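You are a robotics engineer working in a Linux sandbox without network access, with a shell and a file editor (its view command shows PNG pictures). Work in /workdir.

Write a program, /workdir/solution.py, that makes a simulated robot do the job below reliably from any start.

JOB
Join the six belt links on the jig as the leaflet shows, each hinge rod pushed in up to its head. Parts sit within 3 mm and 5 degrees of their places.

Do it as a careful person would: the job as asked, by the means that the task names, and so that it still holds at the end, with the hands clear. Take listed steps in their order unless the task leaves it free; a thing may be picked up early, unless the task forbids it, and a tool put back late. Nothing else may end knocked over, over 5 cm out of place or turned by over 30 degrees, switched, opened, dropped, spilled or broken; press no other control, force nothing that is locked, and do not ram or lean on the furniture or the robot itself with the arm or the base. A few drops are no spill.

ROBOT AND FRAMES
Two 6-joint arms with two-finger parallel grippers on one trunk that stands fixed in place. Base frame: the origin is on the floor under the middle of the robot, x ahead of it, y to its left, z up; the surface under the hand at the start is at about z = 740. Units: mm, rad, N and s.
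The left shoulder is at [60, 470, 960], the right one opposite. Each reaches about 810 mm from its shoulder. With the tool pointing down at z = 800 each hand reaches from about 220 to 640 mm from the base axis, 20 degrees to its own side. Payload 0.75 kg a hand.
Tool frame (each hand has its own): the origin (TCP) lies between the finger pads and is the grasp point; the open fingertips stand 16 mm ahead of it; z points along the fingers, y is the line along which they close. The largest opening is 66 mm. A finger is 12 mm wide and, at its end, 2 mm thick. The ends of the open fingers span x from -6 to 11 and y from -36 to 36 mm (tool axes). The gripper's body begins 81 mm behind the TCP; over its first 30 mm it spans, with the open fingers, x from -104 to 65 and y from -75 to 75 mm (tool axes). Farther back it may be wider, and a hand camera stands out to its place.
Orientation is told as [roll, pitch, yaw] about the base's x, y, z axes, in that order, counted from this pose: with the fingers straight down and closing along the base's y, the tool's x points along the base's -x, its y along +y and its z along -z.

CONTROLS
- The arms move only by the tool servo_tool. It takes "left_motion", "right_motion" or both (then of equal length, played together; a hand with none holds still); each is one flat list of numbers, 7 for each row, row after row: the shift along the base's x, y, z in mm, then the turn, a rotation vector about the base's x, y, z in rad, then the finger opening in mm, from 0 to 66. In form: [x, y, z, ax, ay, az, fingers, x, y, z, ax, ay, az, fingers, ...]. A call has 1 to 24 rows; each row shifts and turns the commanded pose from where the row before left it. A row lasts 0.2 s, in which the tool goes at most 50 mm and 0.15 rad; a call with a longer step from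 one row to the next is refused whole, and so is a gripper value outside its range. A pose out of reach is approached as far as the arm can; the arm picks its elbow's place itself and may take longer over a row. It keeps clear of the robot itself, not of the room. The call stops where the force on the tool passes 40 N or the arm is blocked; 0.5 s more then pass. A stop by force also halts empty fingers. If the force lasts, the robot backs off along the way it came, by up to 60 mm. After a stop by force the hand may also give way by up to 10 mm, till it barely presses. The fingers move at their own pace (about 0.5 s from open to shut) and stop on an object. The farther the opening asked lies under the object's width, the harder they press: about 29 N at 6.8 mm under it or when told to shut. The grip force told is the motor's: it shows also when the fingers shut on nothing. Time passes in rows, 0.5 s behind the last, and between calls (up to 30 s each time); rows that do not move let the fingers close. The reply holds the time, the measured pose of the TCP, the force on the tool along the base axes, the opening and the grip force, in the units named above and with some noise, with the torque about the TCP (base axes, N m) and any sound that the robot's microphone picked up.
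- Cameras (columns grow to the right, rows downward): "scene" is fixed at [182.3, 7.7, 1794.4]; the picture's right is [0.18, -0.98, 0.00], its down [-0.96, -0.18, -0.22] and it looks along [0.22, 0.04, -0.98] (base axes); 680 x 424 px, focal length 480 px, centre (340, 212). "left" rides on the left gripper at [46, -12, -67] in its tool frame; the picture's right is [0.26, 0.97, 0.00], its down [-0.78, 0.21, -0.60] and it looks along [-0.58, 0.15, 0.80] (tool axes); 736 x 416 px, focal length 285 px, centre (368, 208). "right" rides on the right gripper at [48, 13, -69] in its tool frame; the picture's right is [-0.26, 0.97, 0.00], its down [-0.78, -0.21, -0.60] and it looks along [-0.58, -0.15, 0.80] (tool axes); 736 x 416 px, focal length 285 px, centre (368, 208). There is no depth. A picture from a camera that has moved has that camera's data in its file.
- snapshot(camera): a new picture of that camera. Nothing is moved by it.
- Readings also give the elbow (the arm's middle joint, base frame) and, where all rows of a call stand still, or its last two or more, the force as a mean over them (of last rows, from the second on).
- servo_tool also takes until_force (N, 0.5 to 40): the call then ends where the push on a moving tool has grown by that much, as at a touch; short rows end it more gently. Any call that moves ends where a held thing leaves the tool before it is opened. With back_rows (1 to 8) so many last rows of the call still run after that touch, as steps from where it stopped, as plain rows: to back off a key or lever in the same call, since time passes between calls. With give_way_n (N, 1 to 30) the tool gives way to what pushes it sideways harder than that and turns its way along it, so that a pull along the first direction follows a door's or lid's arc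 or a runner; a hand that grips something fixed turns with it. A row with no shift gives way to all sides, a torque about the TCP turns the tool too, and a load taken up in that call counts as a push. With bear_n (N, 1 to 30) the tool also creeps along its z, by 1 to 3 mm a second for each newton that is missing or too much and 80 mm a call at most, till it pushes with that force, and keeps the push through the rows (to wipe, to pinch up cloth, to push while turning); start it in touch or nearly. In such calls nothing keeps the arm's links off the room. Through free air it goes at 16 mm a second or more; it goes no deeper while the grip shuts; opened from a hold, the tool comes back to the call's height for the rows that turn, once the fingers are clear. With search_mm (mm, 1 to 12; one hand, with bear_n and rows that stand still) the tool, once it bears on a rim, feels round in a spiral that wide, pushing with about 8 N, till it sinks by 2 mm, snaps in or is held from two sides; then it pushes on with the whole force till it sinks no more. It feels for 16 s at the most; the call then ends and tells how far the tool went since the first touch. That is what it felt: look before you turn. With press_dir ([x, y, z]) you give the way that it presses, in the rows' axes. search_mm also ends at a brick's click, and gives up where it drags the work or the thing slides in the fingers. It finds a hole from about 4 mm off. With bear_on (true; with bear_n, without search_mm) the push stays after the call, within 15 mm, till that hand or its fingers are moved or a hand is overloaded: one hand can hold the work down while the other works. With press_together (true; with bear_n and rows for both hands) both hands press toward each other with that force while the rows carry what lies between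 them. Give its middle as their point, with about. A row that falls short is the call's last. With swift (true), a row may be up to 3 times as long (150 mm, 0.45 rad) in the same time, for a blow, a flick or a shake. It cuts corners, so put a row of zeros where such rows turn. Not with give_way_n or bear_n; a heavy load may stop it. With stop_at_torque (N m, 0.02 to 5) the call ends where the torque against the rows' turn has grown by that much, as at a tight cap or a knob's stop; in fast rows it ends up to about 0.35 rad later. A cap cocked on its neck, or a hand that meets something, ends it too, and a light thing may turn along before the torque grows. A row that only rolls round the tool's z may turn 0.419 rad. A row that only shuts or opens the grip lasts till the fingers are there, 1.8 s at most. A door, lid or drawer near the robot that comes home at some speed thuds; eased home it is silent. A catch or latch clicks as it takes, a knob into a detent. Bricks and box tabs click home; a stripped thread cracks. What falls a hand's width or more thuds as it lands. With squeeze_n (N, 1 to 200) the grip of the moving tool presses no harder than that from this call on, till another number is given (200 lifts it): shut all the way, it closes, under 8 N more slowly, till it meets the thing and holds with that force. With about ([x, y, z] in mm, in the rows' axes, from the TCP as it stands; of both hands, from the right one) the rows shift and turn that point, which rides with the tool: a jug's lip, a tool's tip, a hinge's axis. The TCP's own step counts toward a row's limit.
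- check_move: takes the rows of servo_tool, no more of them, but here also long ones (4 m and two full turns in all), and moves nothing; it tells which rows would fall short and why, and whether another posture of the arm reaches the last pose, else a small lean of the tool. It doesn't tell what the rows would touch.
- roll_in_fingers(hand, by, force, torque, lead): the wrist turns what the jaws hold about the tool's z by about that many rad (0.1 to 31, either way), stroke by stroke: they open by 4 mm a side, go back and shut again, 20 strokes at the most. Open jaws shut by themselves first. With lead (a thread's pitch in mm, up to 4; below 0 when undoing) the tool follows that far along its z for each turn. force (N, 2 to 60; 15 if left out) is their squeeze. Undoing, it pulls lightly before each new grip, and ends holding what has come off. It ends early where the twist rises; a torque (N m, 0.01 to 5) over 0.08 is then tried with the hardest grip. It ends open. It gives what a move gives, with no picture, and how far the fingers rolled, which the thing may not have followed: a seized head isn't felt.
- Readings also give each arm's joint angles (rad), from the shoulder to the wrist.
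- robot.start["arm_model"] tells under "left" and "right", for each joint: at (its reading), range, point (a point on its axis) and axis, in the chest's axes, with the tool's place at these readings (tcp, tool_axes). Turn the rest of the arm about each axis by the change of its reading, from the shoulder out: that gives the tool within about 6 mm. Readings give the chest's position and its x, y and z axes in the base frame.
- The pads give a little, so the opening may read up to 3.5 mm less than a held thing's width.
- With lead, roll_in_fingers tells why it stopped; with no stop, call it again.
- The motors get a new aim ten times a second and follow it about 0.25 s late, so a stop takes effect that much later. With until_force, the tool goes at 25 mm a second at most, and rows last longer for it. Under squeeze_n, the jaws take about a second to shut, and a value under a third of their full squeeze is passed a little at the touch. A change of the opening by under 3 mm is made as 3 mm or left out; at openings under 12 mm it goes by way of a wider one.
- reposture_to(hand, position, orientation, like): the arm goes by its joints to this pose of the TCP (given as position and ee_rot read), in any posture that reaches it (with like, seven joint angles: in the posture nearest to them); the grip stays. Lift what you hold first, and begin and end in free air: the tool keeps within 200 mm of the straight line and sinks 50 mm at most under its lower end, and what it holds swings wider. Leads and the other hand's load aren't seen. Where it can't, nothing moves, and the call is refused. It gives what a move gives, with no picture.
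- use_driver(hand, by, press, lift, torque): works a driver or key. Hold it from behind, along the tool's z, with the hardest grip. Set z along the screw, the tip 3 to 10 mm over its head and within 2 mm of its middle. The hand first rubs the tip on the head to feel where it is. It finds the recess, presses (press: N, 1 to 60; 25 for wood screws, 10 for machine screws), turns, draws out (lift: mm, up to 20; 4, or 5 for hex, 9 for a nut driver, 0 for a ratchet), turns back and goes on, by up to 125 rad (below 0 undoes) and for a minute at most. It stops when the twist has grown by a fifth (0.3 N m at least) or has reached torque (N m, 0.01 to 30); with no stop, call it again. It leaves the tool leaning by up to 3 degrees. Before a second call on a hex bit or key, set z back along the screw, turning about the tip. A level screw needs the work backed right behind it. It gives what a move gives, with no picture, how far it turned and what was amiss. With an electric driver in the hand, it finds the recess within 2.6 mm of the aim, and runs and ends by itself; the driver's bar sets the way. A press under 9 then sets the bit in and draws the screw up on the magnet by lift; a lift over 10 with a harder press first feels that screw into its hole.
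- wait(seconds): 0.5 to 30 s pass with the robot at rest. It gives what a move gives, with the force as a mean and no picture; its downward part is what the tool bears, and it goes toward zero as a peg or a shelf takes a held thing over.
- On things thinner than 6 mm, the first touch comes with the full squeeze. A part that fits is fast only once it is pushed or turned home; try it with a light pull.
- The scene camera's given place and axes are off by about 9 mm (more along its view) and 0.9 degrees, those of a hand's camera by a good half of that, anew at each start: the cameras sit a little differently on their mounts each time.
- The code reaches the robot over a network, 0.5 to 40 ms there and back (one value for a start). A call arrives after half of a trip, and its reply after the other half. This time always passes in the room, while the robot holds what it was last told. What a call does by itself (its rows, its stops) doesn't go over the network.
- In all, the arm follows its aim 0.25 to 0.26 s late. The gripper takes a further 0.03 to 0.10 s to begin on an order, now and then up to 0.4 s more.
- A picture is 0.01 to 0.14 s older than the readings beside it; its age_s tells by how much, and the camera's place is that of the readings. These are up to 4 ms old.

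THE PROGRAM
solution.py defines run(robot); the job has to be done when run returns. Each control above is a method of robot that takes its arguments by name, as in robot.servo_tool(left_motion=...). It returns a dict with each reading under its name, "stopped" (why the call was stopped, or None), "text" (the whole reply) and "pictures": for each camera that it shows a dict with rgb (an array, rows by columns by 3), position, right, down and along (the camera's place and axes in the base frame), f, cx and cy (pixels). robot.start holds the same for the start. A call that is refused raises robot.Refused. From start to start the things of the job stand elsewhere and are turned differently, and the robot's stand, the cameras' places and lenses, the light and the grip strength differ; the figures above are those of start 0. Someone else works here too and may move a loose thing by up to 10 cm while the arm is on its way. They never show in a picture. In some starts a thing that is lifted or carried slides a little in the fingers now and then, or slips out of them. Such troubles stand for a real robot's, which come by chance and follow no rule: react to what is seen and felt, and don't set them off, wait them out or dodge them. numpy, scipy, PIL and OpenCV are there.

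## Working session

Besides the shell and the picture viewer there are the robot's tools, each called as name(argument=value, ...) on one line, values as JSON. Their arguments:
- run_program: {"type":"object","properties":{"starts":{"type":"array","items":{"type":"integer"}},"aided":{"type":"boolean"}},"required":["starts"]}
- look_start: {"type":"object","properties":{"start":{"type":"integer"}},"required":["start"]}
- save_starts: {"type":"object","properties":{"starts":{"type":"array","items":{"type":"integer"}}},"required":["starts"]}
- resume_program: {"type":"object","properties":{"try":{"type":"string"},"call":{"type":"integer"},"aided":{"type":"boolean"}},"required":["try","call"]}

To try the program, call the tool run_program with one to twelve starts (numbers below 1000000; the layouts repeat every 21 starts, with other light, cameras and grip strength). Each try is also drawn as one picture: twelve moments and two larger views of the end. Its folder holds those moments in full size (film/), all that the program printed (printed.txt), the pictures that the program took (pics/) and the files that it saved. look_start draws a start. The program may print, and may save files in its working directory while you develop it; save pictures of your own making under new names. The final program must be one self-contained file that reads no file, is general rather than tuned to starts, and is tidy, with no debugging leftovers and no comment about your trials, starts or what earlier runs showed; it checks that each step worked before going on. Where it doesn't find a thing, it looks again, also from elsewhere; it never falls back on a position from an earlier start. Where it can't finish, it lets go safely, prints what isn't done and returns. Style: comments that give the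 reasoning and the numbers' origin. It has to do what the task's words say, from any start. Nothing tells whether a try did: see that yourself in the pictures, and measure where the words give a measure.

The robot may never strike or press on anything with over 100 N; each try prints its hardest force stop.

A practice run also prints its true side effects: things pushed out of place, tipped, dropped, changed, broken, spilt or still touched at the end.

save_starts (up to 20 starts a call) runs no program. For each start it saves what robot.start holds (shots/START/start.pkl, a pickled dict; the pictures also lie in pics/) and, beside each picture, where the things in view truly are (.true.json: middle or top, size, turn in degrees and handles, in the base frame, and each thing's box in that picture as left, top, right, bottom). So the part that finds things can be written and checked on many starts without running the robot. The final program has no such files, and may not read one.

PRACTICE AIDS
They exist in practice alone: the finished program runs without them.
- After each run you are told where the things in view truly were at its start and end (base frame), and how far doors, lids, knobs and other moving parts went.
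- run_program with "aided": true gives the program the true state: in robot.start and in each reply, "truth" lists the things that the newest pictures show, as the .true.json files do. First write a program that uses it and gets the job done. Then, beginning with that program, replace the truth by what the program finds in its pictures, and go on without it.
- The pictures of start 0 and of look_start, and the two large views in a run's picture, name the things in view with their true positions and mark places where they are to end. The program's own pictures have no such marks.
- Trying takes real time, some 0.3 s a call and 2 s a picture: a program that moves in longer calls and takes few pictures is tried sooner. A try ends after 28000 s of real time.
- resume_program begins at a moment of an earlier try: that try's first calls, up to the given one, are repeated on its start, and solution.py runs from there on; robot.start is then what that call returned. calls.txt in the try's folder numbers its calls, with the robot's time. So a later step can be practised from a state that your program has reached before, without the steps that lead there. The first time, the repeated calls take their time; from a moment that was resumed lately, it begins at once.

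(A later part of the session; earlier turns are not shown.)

```bash
cd /workdir; cat src/80_links.py src/85_rods.py src/95_run.py
```

```text
# ---------------------------------------------------------------- taking and setting down

def look_closely(room, pick, doubt, earlier=None):
    """Ties the hand to the part that it is about to take, which also shows that it is there.

    An earlier view, from farther off, makes the part's distance surer.
    """
    arm, thing = pick.arm, pick.thing
    view = room.view(arm, thing)
    sigma = (doubt, doubt, doubt / 2, 0.02, 1e-6 if thing.shape is ROD else 0.02, doubt / 120)
    fit = Fit([view], [thing], thing.T, sigma, search=4 if doubt > 3 else 1)
    if fit.score < 0.45 or fit.count < 40:
        raise Mishap("the part isn't where it was")
    seen = fit.move @ thing.T
    if earlier:
        both = Fit([view, earlier], [(thing.shape, seen)], seen, sigma)
        seen = both.move @ seen if both.score > fit.score - 0.1 else seen
    # The turn on the table is the part's own; the rest is the arm's and the map's error.
    turn = rot("z", heading(seen) - heading(thing.T))
    before, thing.T = thing.T, pose(thing.T[:3, 3], turn @ thing.T[:3, :3])
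    pick.tool, pick.way = thing.T @ inv(before) @ pick.tool, turn @ pick.way
    arm.correct(thing.T @ inv(seen) @ arm.tool)
    view.follow(thing.T @ inv(seen))
    return view


def check_link_in_hand(room, arm):
    """Measures how a link sits in the fingers, where it can slide and tip but not turn."""
    view = room.view(arm)
    held = arm.tool @ arm.load.T
    for wider in (1, 2.5):
        fit = Fit([view], [(arm.load.shape, held)], arm.tool @ pose(FINGER_TIP),
                  wider * np.array((3, 1, 3, 0.02, 0.07, 0.02)), search=3)
        if fit.score > 0.45 and fit.count > 40:
            arm.load.T = inv(arm.tool) @ fit.move @ held
            view.screens.append((arm.load.shape, fit.move @ held))
            return view
    raise Mishap("the link isn't in the fingers")


def take(room, pick):
    """Grips a part and lifts it clear."""
    arm, way = pick.arm, pick.way
    room.travel(arm, shifted(pick.tool, -HOVER * way), pick.width)
    view = look_closely(room, pick, 8)
    arm.allow_for_lag()
    # 24 mm short of the hold the fingertips are still clear of the part.
    arm.approach(shifted(pick.tool, -24 * pick.way), pick.way, 3)
    look_closely(room, pick, 2, view)
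    slack = (pick.width - pick.hold.thickness) / 2
    if not arm.approach(shifted(pick.tool, -24 * pick.way), pick.way, min(slack / 3, 2)):
        raise Mishap("the hand doesn't settle over the part")
    arm.go([pick.tool], pace=5)
    arm.creep(pick.tool, tolerance=2)
    arm.grip(0)
    room.forget(pick.thing)
    arm.load = Thing(pick.thing.shape, inv(pick.hold.T))
    out = shifted(arm.tool, pick.slide + 3 * UP)
    if pick.slide.any():
        arm.creep(out)
    arm.go([arm.raised(out, 25)], pace=8)
    if not arm.holds(pick.hold.thickness):
        raise Mishap("the fingers have missed the part")


def let_go(arm):
    """Opens the fingers and takes them straight up."""
    arm.grip(OPENING)
    arm.load = None
    arm.go([arm.raised(arm.true_pose(arm.goal), HOVER)], pace=10)


def set_on_table(room, arm, place):
    room.travel(arm, shifted(place @ inv(arm.load.T), 35 * UP))
    room.sight_jig(arm, None if arm.load.shape is ROD else check_link_in_hand(room, arm))
    tool = place @ inv(arm.load.T)
    arm.allow_for_lag()
    arm.approach(shifted(tool, 15 * UP), -UP, 3)
    # The soft joints make 2 mm too deep a light push; a deep hold lets a rod fall the rest.
    tool = shifted(tool, UP * max(TABLE - apply(tool, finger_skin(arm.opening))[:, 2].min(), 0))
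    arm.go([shifted(tool, -2 * UP)], pace=4)
    let_go(arm)


def lower_into_slot(room, arm, seat):
    """Lowers the held link onto its teeth; tells whether it went all the way down.

    Its knuckles pass those of its neighbour with 2 mm to spare, from 14 mm over the plate on.
    """
    for height, tolerance in ((30, 2.5), (18, 2.0), (18, 0.9)):
        if height < 30:
            room.sight_jig(arm, check_link_in_hand(room, arm), doubt=(1, 0.005))
        tool, middle = seat @ inv(arm.load.T), arm.load.T[:3, 3]
        arm.approach(shifted(tool, height * UP), -UP, tolerance, middle)
    arm.go([shifted(tool, -1.5 * UP)], pace=3)
    if arm.miss(tool, middle)[2] > -2:
        return True
    arm.go([shifted(tool, 40 * UP)], pace=8)
    return False


def seat_link(room, arm):
    """Sets the held link into the next slot, and checks that it lies there."""
    seat = room.jig.T @ SLOTS[len(room.belt)]
    link = Thing(arm.load.shape, seat)
    # From right over the slot the camera sees little of the jig, so it first looks from the front.
    for back, up in ((55, 35), (35, 45), (75, 60), (15, 45)):
        stand = seat @ pose((0, -back, up)) @ inv(arm.load.T)
        if np.isfinite(arm.strain(stand)) and room.room_for(
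                arm, stand, arm.opening, room.things(), arm.load) > 12:
            room.travel(arm, stand)
            if room.sight_jig(arm, check_link_in_hand(room, arm)):
                break
    else:
        raise Mishap("the jig doesn't show past the link")
    room.travel(arm, shifted(seat @ inv(arm.load.T), 45 * UP))
    arm.allow_for_lag()
    if not any(lower_into_slot(room, arm, seat) for _ in range(4)):
        raise Mishap("the link doesn't go down onto its teeth")
    let_go(arm)
    room.links.append(link)
    view = room.view(arm)
    room.sight_jig(arm, view, doubt=(1, 0.005))
    view.screens.remove(link)
    fit = Fit([view], [link], seat, (2, 2, 2, 0.04, 0.04, 0.04), search=2)
    off = offset(seat, fit.move @ seat)
    if fit.score < 0.45 or norm(off[:3]) > 2 or norm(off[3:]) > 0.04:
        raise Mishap("the link lies askew on the jig")
    room.links.remove(link)
    room.belt.append(link)


def move_a_link(room, planner):
    pick, place = planner.next_link_move()
    if pick is None:
        raise Mishap(f"no {BELT[len(room.belt)]} link is to be had")
    planner.failed.append(pick.tool)
    take(room, pick)
    check_link_in_hand(room, pick.arm)
    planner.failed.pop()
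    if place is None:
        seat_link(room, pick.arm)
    else:
        set_on_table(room, pick.arm, place)


# ---------------------------------------------------------------- rods

POINT = np.array([0.0, SHAFT, 0.0])


def drawn_out(home, back):
    return home @ pose((0, -back, 0))


def post_watcher(room, planner, watcher, home, busy=()):
    """Brings a hand to where its camera sees the mouth of a hinge, clear of the parts busy."""
    for T in planner.lookouts(watcher, apply(home, (0, -25, 0)), list(busy))[:3]:
        room.travel(watcher, T, OPEN)
        if room.sight_jig(watcher):
            return
    raise Mishap("the hinge can't be watched")


def check_rod_in_hand(room, arm, loose=1.0):
    """Measures the held rod with both cameras; its own sees it only between the fingers."""
    own = room.view(arm)
    room.sight_jig(arm, own, (0.7, 0.003))
    views = [room.view(room.other(arm)), own]
    if not room.sight_jig(room.other(arm), views[0], (1, 0.005)):
        raise Mishap("the belt has been disturbed")
    held = arm.tool @ arm.load.T
    for view in views:
        view.screens += [room.jig] + room.belt
    for wider in (loose, 3):
        # Between the pads it can slide and tip, but hardly turn aside.
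        fit = Fit(views, [(ROD, held)], held @ pose((0, -HEAD / 2, 0)),
                  wider * np.array((0.7, 2.5, 1.5, 0.04, 1e-6, 0.012)), search=3)
        if fit.score > 0.55 and fit.count > 30:
            arm.load.T = inv(arm.tool) @ fit.move @ held
            return
    raise Mishap("the rod isn't in the fingers")


def start_rod(room, arm, home):
    """Lines the rod up and puts its point into the first knuckle; tells whether it went in.

    The point finds the countersunk hole from 2.7 mm off.
    """
    def tool(back):
        return drawn_out(home, back) @ inv(arm.load.T)

    for tolerance in (1.5, 0.7, 0.7, 0.7, 0.7):
        arm.approach(tool(SHAFT + 6), home[:3, 1], tolerance, apply(arm.load.T, POINT))
        check_rod_in_hand(room, arm)
        off = offset(drawn_out(home, 6), arm.tool @ arm.load.T @ pose(POINT))
        if norm(off[[0, 2]]) < 1 and norm(off[[3, 5]]) < 0.025:
            break
    arm.go([tool(SHAFT - 9)], pace=3)
    check_rod_in_hand(room, arm)
    off = offset(home, arm.tool @ arm.load.T @ pose(POINT))
    if off[1] > 5 and norm(off[[0, 2]]) < 2:
        return True
    arm.go([shifted(arm.true_pose(arm.goal), -30 * home[:3, 1])], pace=6)
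    return False


def thread(room, planner, arm, hinge, home):
    """Puts the held rod into a hinge, as far as the hand can take it, and lets go."""
    def tool(back):
        return drawn_out(home, back) @ inv(arm.load.T)

    busy = [(GRIPPER, T) for T in (tool(SHAFT + 30), tool(60), tool(0), arm.tool,
                                   shifted(tool(SHAFT + 30), 40 * UP))]
    post_watcher(room, planner, room.other(arm), home, busy + fingers(tool(SHAFT + 30), OPENING))
    # On the hinge's axis the fingers hide most of the belt from their camera; not so higher up.
    room.travel(arm, arm.raised(tool(SHAFT + 30), 40))
    room.sight_jig(arm)
    room.travel(arm, tool(SHAFT + 30))
    arm.allow_for_lag()
    check_rod_in_hand(room, arm, loose=2)
    if not any(start_rod(room, arm, home) for _ in range(3)):
        raise Mishap("the rod doesn't go into its hinge")
    room.hinged[hinge] = rod = Thing(ROD, drawn_out(home, SHAFT - 9))
    try:
        for back in (SHAFT - 22, SHAFT - 36, SHAFT - THREADED, 20, 8, 0):
            if back < SHAFT - THREADED and (np.isinf(arm.strain(tool(back - 4), spare=0.3))
                                            or room.room_for(arm, tool(back), arm.opening,
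                                                             room.things(rod)) < 0.5):
                break
            # The soft joints make 3 mm too far a push of some 5 N on the head.
            arm.go([tool(back or -3)], pace=3)
            rod.T = drawn_out(home, back)
            if norm(arm.miss(tool(back), arm.load.T[:3, 3])) > 5:
                break
    finally:
        arm.grip(OPENING)
        arm.load = None
        arm.go([shifted(arm.true_pose(arm.goal), -30 * home[:3, 1] + 10 * UP)], pace=8)
    check_hinge(room, room.other(arm), hinge)


def check_hinge(room, watcher, hinge):
    """Notes whether a rod is in this hinge, and how far it stands out."""
    home = room.jig.T @ HINGES[hinge]
    view = room.view(watcher, room.hinged[hinge])
    if not room.sight_jig(watcher, view, (1, 0.005)):
        raise Mishap("the belt has been disturbed")
    view.screens += [room.jig] + room.belt
    best = (0, None)
    for back in range(0, 80, 13):
        T = drawn_out(home, back)
        fit = Fit([view], [(ROD, T)], T @ pose((0, back, 0)), (0.5, 6, 0.5, 0.03, 1e-6, 0.03), 1)
        head = view.project(apply(fit.move @ T, [(0, y, 0) for y in (-15, -9, -3)]))[0]
        u, v = np.clip(head, 0, view.size - 1).astype(int).T
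        # A part of the shaft fits anywhere, so the more of the rod is explained, the better.
        if view.paint("orange")[v, u].mean() > 0.4 and fit.count * (fit.score - 0.5) > best[0]:
            best = (fit.count * (fit.score - 0.5), fit.move @ T)
    if best[1] is None:
        del room.hinged[hinge]
        raise Mishap("the rod has fallen out of its hinge")
    room.hinged[hinge].T = best[1]
    if offset(home, best[1])[1] > -1.2:
        room.closed.add(hinge)


def push_home(room, planner, hinge):
    """Pushes a rod that stands out with the shut fingertips, and looks at it again."""
    rod = room.hinged[hinge]
    back = max(-offset(room.jig.T @ HINGES[hinge], rod.T)[1], 0)
    runs = planner.runs(hinge, ROD_PUSHES, (back + 35, 0), 0)
    if not runs:
        raise Mishap("no hand reaches the rod's head")
    _, arm, hold, home = runs[0]
    tools = [drawn_out(home, b) @ hold.T for b in (back + 35, back, 0)]
    post_watcher(room, planner, room.other(arm), home,
                 [(GRIPPER, T) for T in tools + [shifted(tools[0], 40 * UP)]])
    check_hinge(room, room.other(arm), hinge)
    if hinge in room.closed:
        return
    back = max(-offset(home, rod.T)[1], 0)
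    room.travel(arm, arm.raised(drawn_out(home, back + 35) @ hold.T, 40), 0)
    if not room.sight_jig(arm):
        raise Mishap("the belt doesn't show from before it")
    room.travel(arm, drawn_out(home, back + 35) @ hold.T)
    arm.allow_for_lag()
    arm.approach(drawn_out(home, back + 8) @ hold.T, home[:3, 1], 1.2)
    arm.go([drawn_out(home, -5) @ hold.T], pace=3)
    rod.T = home
    arm.go([drawn_out(home, 35) @ hold.T], pace=8, width=0)
    check_hinge(room, room.other(arm), hinge)


def move_a_rod(room, planner):
    hinge = min(set(range(len(HINGES))) - room.closed)
    if hinge in room.hinged:
        return push_home(room, planner, hinge)
    pick, home, place = planner.next_rod_move(hinge)
    if pick is None:
        raise Mishap("no rod is to be had")
    planner.failed.append(pick.tool)
    take(room, pick)
    planner.failed.pop()
    if place is None:
        thread(room, planner, pick.arm, hinge, home)
    else:
        set_on_table(room, pick.arm, place)


# ---------------------------------------------------------------- the job

def free_the_hands(room, planner):
    """After a mishap: sets down what a hand still holds, and takes the fingers up."""
    for arm in room.arms:
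        arm.pause()
        if arm.load and arm.opening > 2:
            for place in planner.places_for(arm)[:3]:
                try:
                    set_on_table(room, arm, place)
                    break
                except Mishap as mishap:
                    print(mishap)
        if arm.load or arm.width < OPEN:
            let_go(arm)


def run(robot):
    room = Room(robot)
    planner = Planner(room)
    for arm in room.arms:
        room.calibrate(arm)
    room.survey()
    for arm in room.arms:
        room.get_bearings(arm)
        room.park(arm)
    work(room, planner)


def work(room, planner):
    mishaps = 0
    while len(room.closed) < len(HINGES) and mishaps < 5:
        try:
            room.survey()
            (move_a_link if len(room.belt) < len(BELT) else move_a_rod)(room, planner)
        except Mishap as mishap:
            print(mishap)
            mishaps += 1
            if "askew" in str(mishap):
                return
            free_the_hands(room, planner)
    room.survey()
    print("links", len(room.belt), "rods", len(room.closed))
```

```bash
cd /workdir; cat dev/hooks.py dev/dbg.py dev/resume_rods.py dev/plan_test.py dev/rodplan_test.py; ls runs runs/014_start7 | head -60; du -sh runs; df -h . | tail -1
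```

```text
# ================= development hooks
import pickle as _pk, time as _time, sys as _sys, os as _os, traceback as _tb
from PIL import Image as _Im, ImageDraw as _ID
np.set_printoptions(precision=1, suppress=True, linewidth=200)
_D = dict(n=0, calls=0, t=0.0, truth={}, room=None, fits=0, pic=0)
_LOG = open('log.txt', 'w')
def _log(*a): print(f"[{_D['calls']}|{_D['t']:.0f}]", *a, flush=True, file=_LOG)
def _f6(x): return f"{np.round(x[:3],1)}{np.round(np.degrees(x[3:]),1)}"
class _Robot:
    def __init__(s, r): s.r = r; s.start = r.start; s.Refused = r.Refused
    def __getattr__(s, k):
        def f(**kw):
            rep = getattr(s.r, k)(**kw); _D['calls'] += 1; _D['t'] = rep.get('t', _D['t'])
            if k == 'snapshot': _D['pic'] += 1
            for x in rep.get('truth') or []: _D['truth'][x['name']] = x
            _D['last_truth'] = rep.get('truth') or _D.get('last_truth')
            if rep.get('stopped'): _log('STOPPED', rep['stopped'])
            if 'out of reach' in rep['text'] or 'sound' in rep['text'].lower() and 'sound: none' not in rep['text'].lower():
                _log('TEXT', [l for l in rep['text'].split('\n') if 'reach' in l or 'ound' in l])
            return rep
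        return f
def _overlay(view, parts, name, text):
    P, T = view.outline(parts); s = 2
    im = _Im.fromarray(view.rgb.astype('u1')).resize(tuple(int(v) for v in view.size * s), _Im.BICUBIC); d = _ID.Draw(im)
    if len(P):
        uv = view.project(P)[0]; gap, st = view.nearest_edges(uv, view.normals(P, T), 2)
        for p, e, w in zip((uv + .5) * s, gap, st): d.rectangle([p[0] - 1, p[1] - 1, p[0], p[1]], fill='cyan' if w < view.faint else 'lime' if abs(e) < .8 else 'red')
    im = im.rotate(180); _ID.Draw(im).text((2, 2), text, fill='magenta'); im.save(name, quality=88)
_fit0 = Fit.__init__
def _fit(s, views, parts, pivot, sigma, search=0):
    _fit0(s, views, parts, pivot, sigma, search)
    who = _sys._getframe(1).f_code.co_name
    if who == 'settle': return
    _D['fits'] += 1
    text = f"fit{_D['fits']} {who} sc {s.score:.2f} n {s.count} mv {_f6(offset(pivot, s.move @ pivot))} sd {_f6(np.sqrt(np.diag(s.spread)))}"
    _log('   ', text)
    for k, v in enumerate(views):
        _overlay(v, [(sh, s.move @ T) for sh, T in parts], f"f{_D['fits']:03d}{'abc'[k]}.jpg", text)
    if SAVE_FITS:
        def name(sh): return next((k for k, v in _SH.items() if v is sh), None)
        _pk.dump(dict(who=who, views=[(v.rgb.astype('u1'), v.f, v.centre, v.camera, [(name(a), b) for a, b in v.screens]) for v in views],
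                      parts=[(name(a), b) for a, b in parts], pivot=pivot, sigma=sigma, search=search, move=s.move), open(f"f{_D['fits']:03d}.pkl", 'wb'))
Fit.__init__ = _fit
_SH = dict(JIG=JIG, ROD=ROD, LEAFLET=LEAFLET, REST=REST, GRIPPER=GRIPPER, **LINKS, **{f'F{k}': v for k, v in FINGERS.items()}, **{f'S{k}': v for k, v in FINGER_SHADES.items()})
SAVE_FITS = True
_app0 = Arm.approach
def _app(s, T, way, tolerance, point=FINGER_TIP, *a, **k):
    c = _D['calls']; ok = _app0(s, T, way, tolerance, point, *a, **k)
    _log(f"    approach {s.hand} ok={ok} n={_D['calls']-c} miss {s.miss(T, point)} turn {np.degrees(step(s.tool, T)[3:])} lag {s.lag*1000} F {s.force}")
    return ok
Arm.approach = _app
_grip0 = Arm.grip
def _grip(s, width, *a, **k):
    m = s.miss(s.true_pose(s.goal), FINGER_TIP); _grip0(s, width, *a, **k); _log(f"    grip {s.hand} {width} -> {s.opening} miss before {m} F {s.force}")
Arm.grip = _grip
class _P(_pk.Pickler):
    def persistent_id(s, o):
        if isinstance(o, _Robot): return 'robot'
        if isinstance(o, Shape): return next(k for k, v in _SH.items() if v is o)
def _save(room, tag):
    def d(o):
        if isinstance(o, Thing): return ('T', next(k for k, v in _SH.items() if v is o.shape), o.T)
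        if isinstance(o, Arm): return ('A', {k: d(v) for k, v in vars(o).items() if k != 'robot'})
        if isinstance(o, list): return [d(v) for v in o]
        if isinstance(o, dict): return {k: d(v) for k, v in o.items()}
        return o
    _pk.dump({k: d(v) for k, v in vars(room).items() if k != 'robot'}, open(f"state_{_D['calls']}.pkl", 'wb'))
def _load(robot, path):
    def u(o):
        if isinstance(o, tuple) and isinstance(o[0], str) and o[0] == 'T': return Thing(_SH[o[1]], o[2])
        if isinstance(o, tuple) and isinstance(o[0], str) and o[0] == 'A':
            a = Arm.__new__(Arm); vars(a).update({k: u(v) for k, v in o[1].items()}); a.robot = robot; return a
        if isinstance(o, list): return [u(v) for v in o]
        if isinstance(o, dict): return {k: u(v) for k, v in o.items()}
        return o
    room = Room.__new__(Room); vars(room).update(u(_pk.loads(path) if isinstance(path, bytes) else _pk.load(open(path, 'rb')))); room.robot = robot
    return room
_sur0 = Room.survey
def _sur(s, *a, **k):
    r = _sur0(s, *a, **k); _D['room'] = s; _save(s, '')
    _log('SURVEY belt', len(s.belt), 'hinged', list(s.hinged), 'links', [(l.shape.colour[0], *l.T[:2, 3].round().astype(int).tolist()) for l in s.links], 'rods', len(s.rods))
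    return r
Room.survey = _sur
_take0 = take
def take(room, p, *a, **k):
    _log(f"TAKE {p.thing.shape.colour} {p.arm.hand} cost {p.cost:.1f} at {p.thing.T[:3,3]} lean {np.degrees(np.arccos(-p.tool[2,2])):.0f} tip {apply(p.hold.T,FINGER_TIP)} w {p.width} slide {p.slide} way {p.way}")
    return _take0(room, p, *a, **k)
_learn0 = Arm.learn
def _learn(s, true):
    _learn0(s, true); _log(f"      learn {s.hand} n={len(s.sightings)} off {s.offsets*1000} shift {s.shift} local {_f6(s.local)}")
Arm.learn = _learn
_mis0 = Mishap.__init__
def _mis(s, *a): _mis0(s, *a); _D['room'] and _save(_D['room'], ''); _log('MISHAP', *a, [f.name for f in _tb.extract_stack()[-6:-1]])
Mishap.__init__ = _mis
_run0 = run
def run(robot):
    t = _time.time(); r = _Robot(robot)
    try: globals().get('dev_run', _run0)(r)
    finally: _log('END real', round(_time.time() - t), 'cpu', round(_time.process_time()), 'pics', _D['pic'])
import sys,glob,pickle,time
import numpy as np
np.set_printoptions(precision=2,suppress=True,linewidth=220)
def lib():
    g={}
    src=''.join(open(f).read() for f in sorted(glob.glob('/workdir/src/*.py')))
    open('/tmp/lib_all.py','w').write(src)
    exec(compile(src,'/tmp/lib_all.py','exec'),g); return g
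globals().update({k:v for k,v in lib().items() if not k.startswith('__')})
from PIL import Image,ImageDraw
def overlay(view,parts,s=2,pad=15,full=False,text='',flip=True):
    P,T=view.outline(parts); uv=view.project(P)[0]
    if len(P)==0: full=True
    a=np.zeros(2,int) if full else np.maximum(uv.min(0)-pad,0).astype(int); b=view.size if full else np.minimum(uv.max(0)+pad,view.size).astype(int)
    im=Image.fromarray(view.rgb[a[1]:b[1],a[0]:b[0]].astype('u1')); im=im.resize((int(im.width*s),int(im.height*s)),Image.BICUBIC); d=ImageDraw.Draw(im)
    if len(P):
        gap,st=view.nearest_edges(uv,view.normals(P,T),2)
        for p,e,w in zip((uv-a+.5)*s,gap,st): d.rectangle([p[0]-(s>1.5),p[1]-(s>1.5),p[0],p[1]],fill='cyan' if w<view.faint else 'lime' if abs(e)<.8 else 'red')
    if flip: im=im.rotate(180)
    ImageDraw.Draw(im).text((2,2),text,fill='magenta'); return im
def sheet(ims,out='/workdir/my/a.png',maxw=1600):
    W=Image.new('RGB',(maxw,6000));x=y=hh=mx=0
    for im in ims:
        if x+im.width>maxw and x: x=0;y+=hh;hh=0
        W.paste(im,(x,y));x+=im.width;hh=max(hh,im.height);mx=max(mx,x)
    W.crop((0,0,mx,y+hh)).save(out)
R0=np.diag([-1.,1,-1])
def readpose(r,h): return pose(r[h+'_position'],Rotation.from_euler('xyz',r[h+'_ee_rot']).as_matrix()@R0)
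def survey(i): return pickle.load(open(glob.glob(f'/workdir/runs/00[56]_start{i}/log.pkl')[0],'rb'))
_SH = dict(JIG=JIG, ROD=ROD, LEAFLET=LEAFLET, REST=REST, GRIPPER=GRIPPER, **LINKS, **{f'F{k}': v for k, v in FINGERS.items()}, **{f'S{k}': v for k, v in FINGER_SHADES.items()})
def load_state(path):
    def u(o):
        if isinstance(o, tuple) and isinstance(o[0], str) and o[0] == 'T': return Thing(_SH[o[1]], o[2])
        if isinstance(o, tuple) and isinstance(o[0], str) and o[0] == 'A':
            a = Arm.__new__(Arm); vars(a).update({k: u(v) for k, v in o[1].items()}); a.robot = None; return a
        if isinstance(o, list): return [u(v) for v in o]
        if isinstance(o, dict): return {k: u(v) for k, v in o.items()}
        return o
    room = Room.__new__(Room); vars(room).update(u(pickle.load(open(path, 'rb')))); room.robot = None
    return room
def load_fit(path):
    d=pickle.load(open(path,'rb'))
    d['views']=[View(dict(rgb=r,f=f,cx=c[0]+.5,cy=c[1]+.5),cam,[(_SH[a],b) for a,b in sc if a]) for r,f,c,cam,sc in d['views']]
    d['parts']=[(_SH[a],b) for a,b in d['parts']]
    return d
def dev_run(robot):
    import glob
    path = max(glob.glob('/workdir/runs/%s/state_*.pkl' % TRY), key=lambda p: int(p.split('_')[-1][:-4])) if STATE is None else '/workdir/runs/%s/state_%d.pkl' % (TRY, STATE)
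    room = _load(robot, path); planner = Planner(room); _D['room'] = room
    for k in range(COUNT):
        room.survey()
        move_a_rod(room, planner)
    room.survey()
import sys; sys.path.insert(0,'dev')
from dbg import *
S=pickle.load(open('my/layouts.pkl','rb'))
class Fake: start=survey(0)[0]
def mk(i):
    s=S[i]; room=Room(Fake)
    for a in room.arms: a.shift=np.r_[-s['shift'],0]
    room.jig=Thing(JIG,s['jig']); room.leaflet=[Thing(LEAFLET,s['leaflet'])]; room.rest=[Thing(REST,s['rest'])]; room.table=s['table']
    room.links=[Thing(LINKS[c],T) for c in s['links'] for T in s['links'][c]]; room.rods=[Thing(ROD,T) for T in s['rods']]
    for a in room.arms:
        a.angles=a.goal=a.solve(pose(a.shoulder+a.shift+(100,a.side*270,40),leaning(a.side*1.2,0)))[0]
    return room
def desc(p):
    lean=np.degrees(np.arccos(-p.tool[2,2]))
    return f'{p.thing.shape.colour[0]}{p.arm.hand[0].upper()}{p.cost:.1f} l{lean:.0f} '+('K' if p.hold.thickness>12 else 'T' if p.hold in TILTING_HOLDS else 'o')+f'{apply(p.hold.T,FINGER_TIP)[1]:.0f}'+(f' w{p.width:.0f}' if p.width!=22 else '')+(f' sl{norm(p.slide):.0f}' if p.slide.any() else '')+(' ax' if p.way[2]>-.999 else '')
def setarm(a,T): a.angles=a.goal=a.solve(T)[0]
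if __name__=='__main__':
  for i in map(int,sys.argv[1:]) if sys.argv[1:] else range(20):
    room=mk(i); P=Planner(room); t0=time.time(); out=f'{i}:'
    for n in range(14):
        if len(room.belt)==6: break
        p,place=P.next_link_move()
        if p is None: out+=' STUCK'; break
        out+=' | '+desc(p); a=p.arm; q0=a.angles
        if room.route(a,shifted(p.tool,-HOVER*p.way),66) is None: out+=' NOWAY1'
        room.links.remove(p.thing); setarm(a,shifted(p.tool,p.slide+20*UP)); a.load=Thing(p.thing.shape,inv(p.hold.T))
        T=room.jig.T@SLOTS[len(room.belt)] if place is None else place
        r=room.route(a,shifted(T@p.hold.T,40*UP),5)
        out+=' NOWAY2' if r is None else f' h{max(apply(x@a.load.T,(0,0,0))[2] for x in r[1])-TABLE:.0f}'
        a.load=None; a.angles=a.goal=q0
        if place is None: p.thing.T=T; room.belt.append(p.thing)
        else: p.thing.T=place; room.links.append(p.thing); out+=f' >{(place[:2,3]-room.jig.T[:2,3]).round().astype(int).tolist()}'
    print(out,f'{time.time()-t0:.0f}s',flush=True)
import sys; sys.path.insert(0,'dev')
from plan_test import *
for i in map(int,sys.argv[1:]) if sys.argv[1:] else range(20):
    room=mk(i); P=Planner(room); t0=time.time(); out=f'{i}:'
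    room.jig.T[2,3]=JIG_Z; room.links=[]; room.belt=[Thing(LINKS[c],room.jig.T@S_) for c,S_ in zip(BELT,SLOTS)]
    for a in room.arms: a.mount=pose((47,-12*a.side,-68))
    for n in range(12):
        if len(room.hinged)==5: break
        k=len(room.hinged); p,home,place=P.next_rod_move(k)
        if p is None: out+=' STUCK'; break
        a=p.arm; room.forget(p.thing); out+=f' | {a.hand[0].upper()}{p.cost:.1f} l{np.degrees(np.arccos(-p.tool[2,2])):.0f}'
        if place is None:
            poses=[home@pose((0,-b,0))@p.hold.T for b in (SHAFT+30,60,0)]
            busy=[(GRIPPER,T) for T in poses]+fingers(poses[0],OPENING); tg=apply(home,(0,-25,0))
            L=P.lookouts(room.other(a),tg,busy); pu=P.runs(k,ROD_PUSHES,(50,-5),0)
            out+=f' r{np.degrees(np.arccos(home[2,2])):.0f}'+(f' d{norm((L[0]@room.other(a).mount)[:3,3]-tg):.0f}' if L else ' NOLOOK')+(f' p{pu[0][1].hand[0]}{pu[0][0]:.1f}' if pu else ' NOPUSH')
            room.hinged[k]=Thing(ROD,home)
        else: p.thing.T=place; room.rods.append(p.thing); out+=f' >{(place[:2,3]-room.jig.T[:2,3]).round().astype(int).tolist()}'
    print(out,f'{time.time()-t0:.0f}s',flush=True)
runs:
002_start1
003_start0
004_start0
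005_start0
005_start1
005_start2
005_start3
005_start4
005_start5
005_start6
005_start7
005_start8
005_start9
006_start10
006_start11
006_start12
006_start13
006_start14
006_start15
006_start16
006_start17
006_start18
006_start19
007_start0
008_start3
009_start1
009_start11
009_start14
009_start4
010_start4
011_start1
011_start4
011_start9
012_start0
012_start1
012_start16
012_start3
012_start7
012_start9
013_start0
014_start1
014_start10
014_start19
014_start2
014_start5
014_start7

runs/014_start7:
calls.txt
f001.pkl
f001a.jpg
f002.pkl
f002a.jpg
f003.pkl
f003a.jpg
f004.pkl
f004a.jpg
f005.pkl
f005a.jpg
4.0G	runs
/dev/vda        252G  5.4G   76G   7% /
```

```bash
cd /workdir; for s in 1 2 19 7; do echo == $s; grep -E "MISHAP|STOPPED|TEXT|END" runs/014_start$s/log.txt | cut -c1-260 | head -30; done
```

```text
== 1
[731|1482] MISHAP the hinge can't be watched ['run', 'work', 'move_a_rod', 'push_home', 'post_watcher']
[737|1491] MISHAP the hinge can't be watched ['run', 'work', 'move_a_rod', 'push_home', 'post_watcher']
[743|1500] MISHAP the hinge can't be watched ['run', 'work', 'move_a_rod', 'push_home', 'post_watcher']
[749|1509] MISHAP the hinge can't be watched ['run', 'work', 'move_a_rod', 'push_home', 'post_watcher']
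[755|1518] MISHAP the hinge can't be watched ['run', 'work', 'move_a_rod', 'push_home', 'post_watcher']
[761|1527] END real 1760 cpu 160 pics 155
== 2
[3370|7421] TEXT ["right hand out of reach, approached as far as the arm can: row 2 (row 2: the arm would meet the robot's body; short by 10.0 mm and 0.0 rad)"]
[3370|7421] MISHAP the right arm stopped: out of reach ['work', 'move_a_rod', 'thread', 'travel', 'go']
[3373|7424] TEXT ["right hand out of reach, approached as far as the arm can: row 1 (row 1: the arm would meet the robot's body; short by 9.0 mm and 0.105 rad)"]
[3373|7424] MISHAP the right arm stopped: out of reach ['work', 'free_the_hands', 'set_on_table', 'travel', 'go']
[3374|7425] TEXT ["right hand out of reach, approached as far as the arm can: row 1 (row 1: the arm would meet the robot's body; short by 26.0 mm and 0.052 rad)"]
[3374|7425] MISHAP the right arm stopped: out of reach ['work', 'free_the_hands', 'set_on_table', 'travel', 'go']
[3375|7425] TEXT ["right hand out of reach, approached as far as the arm can: row 1 (row 1: the arm would meet the robot's body; short by 8.0 mm and 0.105 rad)"]
[3375|7425] MISHAP the right arm stopped: out of reach ['work', 'free_the_hands', 'set_on_table', 'travel', 'go']
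[3443|7570] MISHAP the hinge can't be watched ['run', 'work', 'move_a_rod', 'push_home', 'post_watcher']
[3449|7580] MISHAP the hinge can't be watched ['run', 'work', 'move_a_rod', 'push_home', 'post_watcher']
[3455|7590] MISHAP the hinge can't be watched ['run', 'work', 'move_a_rod', 'push_home', 'post_watcher']
[3461|7599] MISHAP the hinge can't be watched ['run', 'work', 'move_a_rod', 'push_home', 'post_watcher']
[3467|7609] END real 7962 cpu 1181 pics 601
== 19
[150|341] STOPPED stopped in row 9 (left hand): the held thing left the tool; the commanded pose is now the measured one
[150|341] MISHAP the left arm stopped: stopped in row 9 (left hand): the held thing left the tool; the commanded pose is now the measured one ['work', 'move_a_link', 'seat_link', 'travel', 'go']
[293|645] STOPPED stopped in row 4 (left hand): the held thing left the tool; the commanded pose is now the measured one
[293|645] MISHAP the left arm stopped: stopped in row 4 (left hand): the held thing left the tool; the commanded pose is now the measured one ['work', 'move_a_link', 'set_on_table', 'travel', 'go']
[318|693] STOPPED stopped in row 4 (left hand): the held thing left the tool; the commanded pose is now the measured one
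[318|693] MISHAP the left arm stopped: stopped in row 4 (left hand): the held thing left the tool; the commanded pose is now the measured one ['work', 'move_a_link', 'set_on_table', 'travel', 'go']
[666|1397] MISHAP the hinge can't be watched ['run', 'work', 'move_a_rod', 'push_home', 'post_watcher']
[672|1406] MISHAP the hinge can't be watched ['run', 'work', 'move_a_rod', 'push_home', 'post_watcher']
[678|1416] END real 1590 cpu 142 pics 134
== 7
[586|1218] MISHAP no rod is to be had ['<module>', 'run', 'run', 'work', 'move_a_rod']
[591|1227] MISHAP no rod is to be had ['<module>', 'run', 'run', 'work', 'move_a_rod']
[597|1237] MISHAP no rod is to be had ['<module>', 'run', 'run', 'work', 'move_a_rod']
[602|1245] MISHAP no rod is to be had ['<module>', 'run', 'run', 'work', 'move_a_rod']
[608|1255] MISHAP no rod is to be had ['<module>', 'run', 'run', 'work', 'move_a_rod']
[613|1263] END real 1415 cpu 132 pics 122
```

```bash
cd /workdir; n=$(grep -n "TAKE orange" runs/014_start1/log.txt | tail -1 | cut -d: -f1); tail -n +$n runs/014_start1/log.txt | cut -c1-230 | head -90
```

```text
[677|1377] TAKE orange right cost 1.2 at [ 360.6 -249.3  769. ] lean 28 tip [ 0.  -7.4 -5. ] w 22.0 slide [0. 0. 0.] way [-0. -0. -1.]
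[682|1395]     fit217 look_closely sc 0.92 n 115 mv [-1.2 -1.5  0.6][-0.6 -0.   0. ] sd [0.2 0.9 1.2][0.5 0.  0.1]
[683|1397]     approach right ok=True n=1 miss [0.1 1.2 0.8] turn [0.  0.1 0.1] lag [  0.9   7.  -37.2  32.3  13.1 -36.4] F [-1.2 -1.2  1.4]
[685|1398]     fit218 look_closely sc 0.93 n 123 mv [-0.3 -0.3 -0.1][ 0.  -0.  -0.1] sd [0.1 0.5 0.5][0.3 0.  0.1]
[685|1398]     fit219 look_closely sc 0.87 n 237 mv [ 0.1  0.1 -0.1][ 0.1  0.  -0. ] sd [0.1 0.5 0.5][0.2 0.  0.1]
[686|1401]     approach right ok=True n=1 miss [-0.9 -1.3 -1.1] turn [-0.4  0.4 -0.1] lag [  0.9   7.  -37.2  32.3  13.1 -36.4] F [0.6 1.1 3.7]
[689|1405]     grip right 0 -> 9.4 miss before [-1.7 -0.3 -1.3] F [-0.2 -1.1  3.2]
[695|1421]     fit220 sight_jig sc 0.71 n 1115 mv [ 0.6 -0.1  0. ][ 0.1 -0.1  0.1] sd [0.2 0.3 0.2][0.1 0.1 0.1]
[695|1421]       learn left n=12 off [-23.7 -11.8  10.3  28.   42.2 -47.3] shift [-14.1  15.7  -0.4] local [-1.5 -0.7 -0.2][ 0.3 -0.3  0.3]
[698|1426]     fit221 sight_jig sc 0.69 n 550 mv [ 0.3 -2.4  1.7][ 0.  -0.7 -0.1] sd [0.4 0.5 0.5][0.1 0.2 0.1]
[698|1426]       learn right n=23 off [  7.7   4.   -8.6 -51.7  40.6 -40.1] shift [-27.9  18.4  -0.8] local [-0.5  0.5  0.7][-0.2  0.2 -0.1]
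[701|1428]     fit222 sight_jig sc 0.76 n 320 mv [0.  0.  0.2][ 0. -0.  0.] sd [0.5 0.3 0.5][0.1 0.1 0.1]
[701|1428]       learn right n=24 off [  7.4   4.5  -8.4 -51.8  40.  -40.1] shift [-28.   18.5  -0.5] local [-0.4  0.4  0.8][-0.1  0.2 -0.1]
[703|1429]     fit223 sight_jig sc 0.71 n 1117 mv [-0.3  0.  -0.1][-0.  -0.   0.1] sd [0.2 0.3 0.2][0.1 0.1 0.1]
[703|1429]       learn left n=12 off [-23.7 -11.8  10.3  28.   42.2 -47.3] shift [-14.1  15.7  -0.4] local [-1.5 -0.6 -0.4][ 0.3 -0.3  0.3]
[703|1429]     fit224 check_rod_in_hand sc 0.91 n 201 mv [-0.1 -0.4 -2. ][ 0.7  0.  -0.3] sd [0.1 0.2 0.2][0.1 0.  0.1]
[705|1434]     approach right ok=True n=2 miss [0.2 0.4 0.5] turn [0.2 0.  0.1] lag [ -0.9   9.3 -41.8  40.8  17.5 -50.8] F [-2.2 -3.8  2.1]
[707|1435]     fit225 sight_jig sc 0.74 n 293 mv [-0.2 -0.1  0.1][-0.  -0.   0.1] sd [0.4 0.3 0.4][0.1 0.1 0.1]
[707|1435]       learn right n=25 off [  7.1   4.9  -8.2 -51.9  39.5 -40.1] shift [-28.2  18.7  -0.2] local [-0.5  0.5  0.7][-0.2  0.2 -0. ]
[709|1436]     fit226 sight_jig sc 0.71 n 1112 mv [-0.1 -0.  -0.1][-0.  0. -0.] sd [0.2 0.3 0.2][0.1 0.1 0.1]
[709|1436]       learn left n=12 off [-23.7 -11.8  10.3  28.   42.2 -47.3] shift [-14.1  15.7  -0.4] local [-1.5 -0.5 -0.5][ 0.3 -0.2  0.3]
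[709|1436]     fit227 check_rod_in_hand sc 0.92 n 200 mv [ 0.   0.1 -0.1][ 0.1 -0.   0.1] sd [0.1 0.2 0.2][0.2 0.  0.1]
[712|1439]     fit228 sight_jig sc 0.75 n 303 mv [-0.1 -0.1 -0.1][-0.   0.  -0.1] sd [0.3 0.3 0.3][0.1 0.1 0.1]
[712|1439]       learn right n=25 off [  7.1   4.9  -8.2 -51.9  39.5 -40.1] shift [-28.2  18.7  -0.2] local [-0.5  0.7  0.6][-0.2  0.2 -0.1]
[714|1440]     fit229 sight_jig sc 0.71 n 1113 mv [-0.1 -0.   0. ][0. 0. 0.] sd [0.2 0.3 0.2][0.1 0.1 0.1]
[714|1440]       learn left n=12 off [-23.7 -11.8  10.3  28.   42.2 -47.3] shift [-14.1  15.7  -0.4] local [-1.5 -0.5 -0.5][ 0.3 -0.3  0.3]
[714|1440]     fit230 check_rod_in_hand sc 0.92 n 175 mv [-0.  -0.1  0.1][ 0.6  0.  -0. ] sd [0.1 0.4 0.2][0.3 0.  0.1]
[720|1450]     grip right 22.0 -> 21.3 miss before [12.3 -2.2  1.6] F [-3.7 -3.5  1.7]
[723|1452]     fit231 sight_jig sc 0.68 n 1110 mv [ 0.2 -0.2  0.1][-0.   0.2 -0.1] sd [0.2 0.3 0.2][0.1 0.1 0.1]
[723|1452]       learn left n=12 off [-23.7 -11.8  10.3  28.   42.2 -47.3] shift [-14.1  15.7  -0.4] local [-1.2 -0.5 -0.3][ 0.1 -0.3  0.3]
[723|1452]     fit232 check_hinge sc 0.95 n 54 mv [ -0.4 -21.   -0.5][ 0.5 -0.  -0.3] sd [0.4 0.3 0.3][1.2 0.  1.4]
[723|1452]     fit233 check_hinge sc 0.96 n 54 mv [-0.3 -8.  -0.4][ 0.6 -0.  -0.5] sd [0.4 0.3 0.4][1.2 0.  1.4]
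[723|1452]     fit234 check_hinge sc 0.76 n 49 mv [-0.2 -0.8 -0.3][ 0.7 -0.  -0.6] sd [0.4 0.8 0.4][1.2 0.  1.4]
[723|1452]     fit235 check_hinge sc 0.72 n 57 mv [-0.2  0.3 -0.2][ 0.9 -0.  -0.9] sd [0.4 0.3 0.4][1.2 0.  1.3]
[723|1452]     fit236 check_hinge sc 0.44 n 46 mv [0.2 2.6 0.3][-2.   0.   1.7] sd [0.5 5.3 0.4][1.2 0.  1.4]
[723|1452]     fit237 check_hinge sc 0.52 n 63 mv [-0.2  1.4 -0.3][ 0.6 -0.  -0.6] sd [0.4 1.  0.4][1.3 0.  1.4]
[723|1452]     fit238 check_hinge sc 0.44 n 85 mv [-0.2  1.3 -0.2][ 0.8 -0.  -0.7] sd [0.4 1.1 0.4][1.2 0.  1.3]
[731|1482] SURVEY belt 6 hinged [0, 1, 2, 3, 4] links [] rods 0
[731|1482] MISHAP the hinge can't be watched ['run', 'work', 'move_a_rod', 'push_home', 'post_watcher']
[734|1488]     grip right 22.0 -> 21.3 miss before [ -8.9   8.4 -11.5] F [-1.2  2.7 -1. ]
[737|1491] SURVEY belt 6 hinged [0, 1, 2, 3, 4] links [] rods 0
[737|1491] MISHAP the hinge can't be watched ['run', 'work', 'move_a_rod', 'push_home', 'post_watcher']
[740|1497]     grip right 22.0 -> 21.3 miss before [ -8.3   8.2 -11.1] F [-0.4 -0.2  2.7]
[743|1500] SURVEY belt 6 hinged [0, 1, 2, 3, 4] links [] rods 0
[743|1500] MISHAP the hinge can't be watched ['run', 'work', 'move_a_rod', 'push_home', 'post_watcher']
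[746|1506]     grip right 22.0 -> 21.3 miss before [ -9.2   6.5 -10.4] F [-0.3 -0.3  1.8]
[749|1509] SURVEY belt 6 hinged [0, 1, 2, 3, 4] links [] rods 0
[749|1509] MISHAP the hinge can't be watched ['run', 'work', 'move_a_rod', 'push_home', 'post_watcher']
[752|1515]     grip right 22.0 -> 21.3 miss before [-7.8  7.6 -9.4] F [-0.2  1.1  0.7]
[755|1518] SURVEY belt 6 hinged [0, 1, 2, 3, 4] links [] rods 0
[755|1518] MISHAP the hinge can't be watched ['run', 'work', 'move_a_rod', 'push_home', 'post_watcher']
[758|1524]     grip right 22.0 -> 21.3 miss before [ -8.5   7.  -11.7] F [-0.9 -0.3  2.3]
[761|1527] SURVEY belt 6 hinged [0, 1, 2, 3, 4] links [] rods 0
[761|1527] END real 1760 cpu 160 pics 155
```

```bash
cd /workdir; sed -n 712,722p runs/014_start1/calls.txt | cut -c1-400; ls runs/014_start1 | grep -v "^f[0-9]" | tr '\n' ' '
```

```text
712 1439.2 s snapshot
713 1440.3 s wait
714 1440.3 s snapshot
715 1442.3 s servo_tool
716 1443.8 s servo_tool
717 1445.3 s servo_tool
718 1446.8 s servo_tool
719 1448.1 s servo_tool
720 1449.8 s servo_tool
721 1451.2 s servo_tool
722 1452.2 s wait
calls.txt film film.png log.txt pics printed.txt solution.py state_114.pkl state_12.pkl state_158.pkl state_202.pkl state_231.pkl state_273.pkl state_316.pkl state_347.pkl state_387.pkl state_41.pkl state_489.pkl state_545.pkl state_556.pkl state_614.pkl state_677.pkl state_731.pkl state_737.pkl state_743.pkl state_749.pkl state_755.pkl state_761.pkl state_82.pkl 
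```

```bash
cd /workdir; grep -h "grip .* 22.0 ->" runs/014_start{1,7,19}/log.txt | cut -c1-150 | head -70;  grep -h "grip .* 22.0 ->" runs/014_start2/log.txt | tail -15 | cut -c1-150
```

```text
[75|176]     grip left 22.0 -> 21.7 miss before [-0.1 -0.5 -1.5] F [ 0.4 -0.8  3. ]
[108|247]     grip left 22.0 -> 22.0 miss before [-1.  -2.8 -3.1] F [-0.3  2.8  2.1]
[151|337]     grip left 22.0 -> 22.0 miss before [ 0.  -0.3 -1.6] F [-1.5  1.4  2.9]
[195|420]     grip right 22.0 -> 21.7 miss before [ 0.   0.2 -1.6] F [-5.1 -8.2  3.3]
[226|492]     grip left 22.0 -> 22.0 miss before [-0.3  0.9 -1.5] F [-0.3  2.7  0.2]
[266|577]     grip right 22.0 -> 22.0 miss before [ 0.   0.7 -1.8] F [0.6 0.7 1.7]
[309|671]     grip right 22.0 -> 22.0 miss before [ 0.2 -0.1 -1.8] F [-0.4 -1.1  0.8]
[342|740]     grip left 22.0 -> 22.0 miss before [-0.1  0.6 -2. ] F [-0.6  1.6 -0.3]
[380|822]     grip right 22.0 -> 22.0 miss before [ 0.   0.1 -1.9] F [ 0.  -0.1  3.5]
[477|974]     grip right 22.0 -> 22.4 miss before [3.8 0.4 0.1] F [ 2.   4.1 -0.2]
[534|1086]     grip right 22.0 -> 22.4 miss before [4.5 0.2 0.3] F [0.8 3.2 1.7]
[603|1228]     grip right 22.0 -> 22.4 miss before [ 3.2 -0.7  0.4] F [-1.9 -2.5  1.8]
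[666|1344]     grip right 22.0 -> 22.4 miss before [ 2.7 -0.7  0.5] F [-2.4 -0.7  2.2]
[720|1450]     grip right 22.0 -> 21.3 miss before [12.3 -2.2  1.6] F [-3.7 -3.5  1.7]
[734|1488]     grip right 22.0 -> 21.3 miss before [ -8.9   8.4 -11.5] F [-1.2  2.7 -1. ]
[740|1497]     grip right 22.0 -> 21.3 miss before [ -8.3   8.2 -11.1] F [-0.4 -0.2  2.7]
[746|1506]     grip right 22.0 -> 21.3 miss before [ -9.2   6.5 -10.4] F [-0.3 -0.3  1.8]
[752|1515]     grip right 22.0 -> 21.3 miss before [-7.8  7.6 -9.4] F [-0.2  1.1  0.7]
[758|1524]     grip right 22.0 -> 21.3 miss before [ -8.5   7.  -11.7] F [-0.9 -0.3  2.3]
[75|176]     grip left 22.0 -> 21.8 miss before [-0.3  0.4 -2.3] F [-0.7 -0.2  2.5]
[148|314]     grip right 22.0 -> 21.8 miss before [-0.3 -1.5 -2.2] F [1.2 0.4 1.8]
[183|390]     grip left 22.0 -> 21.8 miss before [-1.6  0.6 -2.6] F [-2.4  2.   3.7]
[221|476]     grip right 22.0 -> 21.8 miss before [-0.2  0.4 -1.2] F [-2.  -3.   1.5]
[262|562]     grip right 22.0 -> 21.8 miss before [-0.7 -0.1 -2.6] F [ 0.7 -0.2  2.1]
[295|630]     grip left 22.0 -> 21.8 miss before [-0.8 -1.2 -2.2] F [-3.   8.5  3.8]
[335|719]     grip right 22.0 -> 21.8 miss before [-0.1 -0.5 -2.4] F [-1.8 -1.4  1.5]
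[366|784]     grip left 22.0 -> 21.8 miss before [-0.6 -0.7 -2.4] F [-2.   3.8  3.9]
[405|866]     grip right 22.0 -> 21.8 miss before [ 0.5  0.4 -1.4] F [-0.9 -0.1  1.2]
[459|961]     grip right 22.0 -> 22.6 miss before [ 2.6 -0.7  0.1] F [-3.7 -7.8  1.8]
[516|1074]     grip right 22.0 -> 22.6 miss before [ 2.  -2.1 -0.8] F [-4.  -2.9  2.5]
[575|1187]     grip right 22.0 -> 20.0 miss before [ 3.5 -1.4  0.2] F [-12.2  -9.9   9.5]
[589|1225]     grip right 22.0 -> 22.6 miss before [-2.5 -6.9 -2. ] F [-0.8  3.  -1.6]
[594|1233]     grip right 22.0 -> 22.6 miss before [-1.8 -9.3 -5.8] F [-0.3  1.  -2.2]
[600|1243]     grip right 22.0 -> 22.6 miss before [-3.3 -7.3 -3.4] F [-0.2  0.7  2.1]
[605|1251]     grip right 22.0 -> 22.6 miss before [-1.1 -8.5 -5.5] F [ 0.1 -0.9 -2.5]
[611|1261]     grip right 22.0 -> 22.6 miss before [-1.7 -6.4 -3.4] F [-0.3  0.4  1. ]
[78|185]     grip left 22.0 -> 21.9 miss before [ 0.3 -0.1 -1.2] F [-0.1 -1.4  3.1]
[122|278]     grip left 22.0 -> 22.1 miss before [ 0.5 -0.2 -1.5] F [0.  0.4 0.6]
[152|344]     grip left 22.0 -> 22.1 miss before [ 0.  -0.1  0. ] F [ 1.6 -2.4 -0.3]
[191|430]     grip left 22.0 -> 22.1 miss before [-0.1  0.  -1.2] F [0.2 0.3 0. ]
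[228|504]     grip left 22.0 -> 21.9 miss before [-0.4 -0.2 -1.9] F [-0.3  2.7  2.3]
[269|591]     grip left 22.0 -> 22.3 miss before [ 0.2  0.8 -2. ] F [-4.6 10.3  2.3]
[295|648]     grip left 22.0 -> 22.1 miss before [-0.1  0.1 -0.1] F [-2.9  1.3 -0.4]
[320|696]     grip left 22.0 -> 22.1 miss before [0. 0. 0.] F [-3.8  0.6 -1.2]
[351|758]     grip left 22.0 -> 22.1 miss before [-1.1  0.5 -2.5] F [ 2.4 -2.1 -0.4]
[388|836]     grip right 22.0 -> 22.1 miss before [-0.6 -0.3 -1.7] F [ 0.4 -0.2  1.5]
[440|932]     grip right 22.0 -> 21.6 miss before [ 2.1 -0.9  0.2] F [-3.6 -6.1  1.8]
[531|1129]     grip right 22.0 -> 21.6 miss before [2.8 0.8 0.1] F [-1.4 -3.   2.1]
[598|1254]     grip right 22.0 -> 21.6 miss before [ 2.2 -0.1  1. ] F [-3.3 -7.4  1.4]
[655|1365]     grip right 22.0 -> 21.6 miss before [3.3 0.6 0.4] F [-3.9 -4.6  2. ]
[669|1403]     grip right 22.0 -> 21.6 miss before [  0.1   3.8 -10.4] F [-1.3  3.4 -0.4]
[675|1413]     grip right 22.0 -> 21.6 miss before [  0.3   5.5 -10.6] F [-0.6 -0.5  1.4]
[2882|6421]     grip left 22.0 -> 22.0 miss before [ 0.7  0.  -2.1] F [-1.8  1.7 -0.7]
[2926|6509]     grip left 22.0 -> 22.0 miss before [-0.3 -0.3 -3. ] F [-2.1  4.1 -0.4]
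[2978|6614]     grip left 22.0 -> 22.0 miss before [ 0.  -0.1 -2.2] F [-1.1  3.1  0.3]
[3026|6716]     grip left 22.0 -> 22.0 miss before [ 0.  -0.5 -1.9] F [-1.3  3.7  0.2]
[3068|6802]     grip right 22.0 -> 22.0 miss before [-0.1  0.5 -1.5] F [0.5 0.8 1.9]
[3120|6897]     grip right 22.0 -> 21.3 miss before [3.6 0.5 1.1] F [ -4.7 -10.1   2.4]
[3212|7095]     grip right 22.0 -> 22.4 miss before [ 4.  -0.5  0.2] F [-3.3 -7.   0.7]
[3268|7206]     grip right 22.0 -> 22.4 miss before [3.1 0.8 0.4] F [-3.3 -6.6  1.8]
[3333|7330]     grip right 22.0 -> 22.4 miss before [ 3.1 -0.   0.8] F [-4.5 -5.5  1.9]
[3376|7427]     grip right 22.0 -> 21.3 miss before [0. 0. 0.] F [ 0.6 -2.6  1.4]
[3432|7537]     grip right 22.0 -> 21.3 miss before [ 2.  -1.5  0.6] F [-0.2  0.   1.8]
[3446|7577]     grip right 22.0 -> 21.3 miss before [ 1.3 -6.9 -8.1] F [ 1.8 -2.5  0.1]
[3452|7586]     grip right 22.0 -> 21.3 miss before [ 2.9 -5.9 -6.1] F [-0.4  0.7  1.6]
[3458|7596]     grip right 22.0 -> 21.3 miss before [ 1.5 -6.4 -6.9] F [0.2 0.2 1.7]
[3464|7606]     grip right 22.0 -> 21.3 miss before [ 1.6 -6.3 -6.4] F [0.  0.6 2.5]
```

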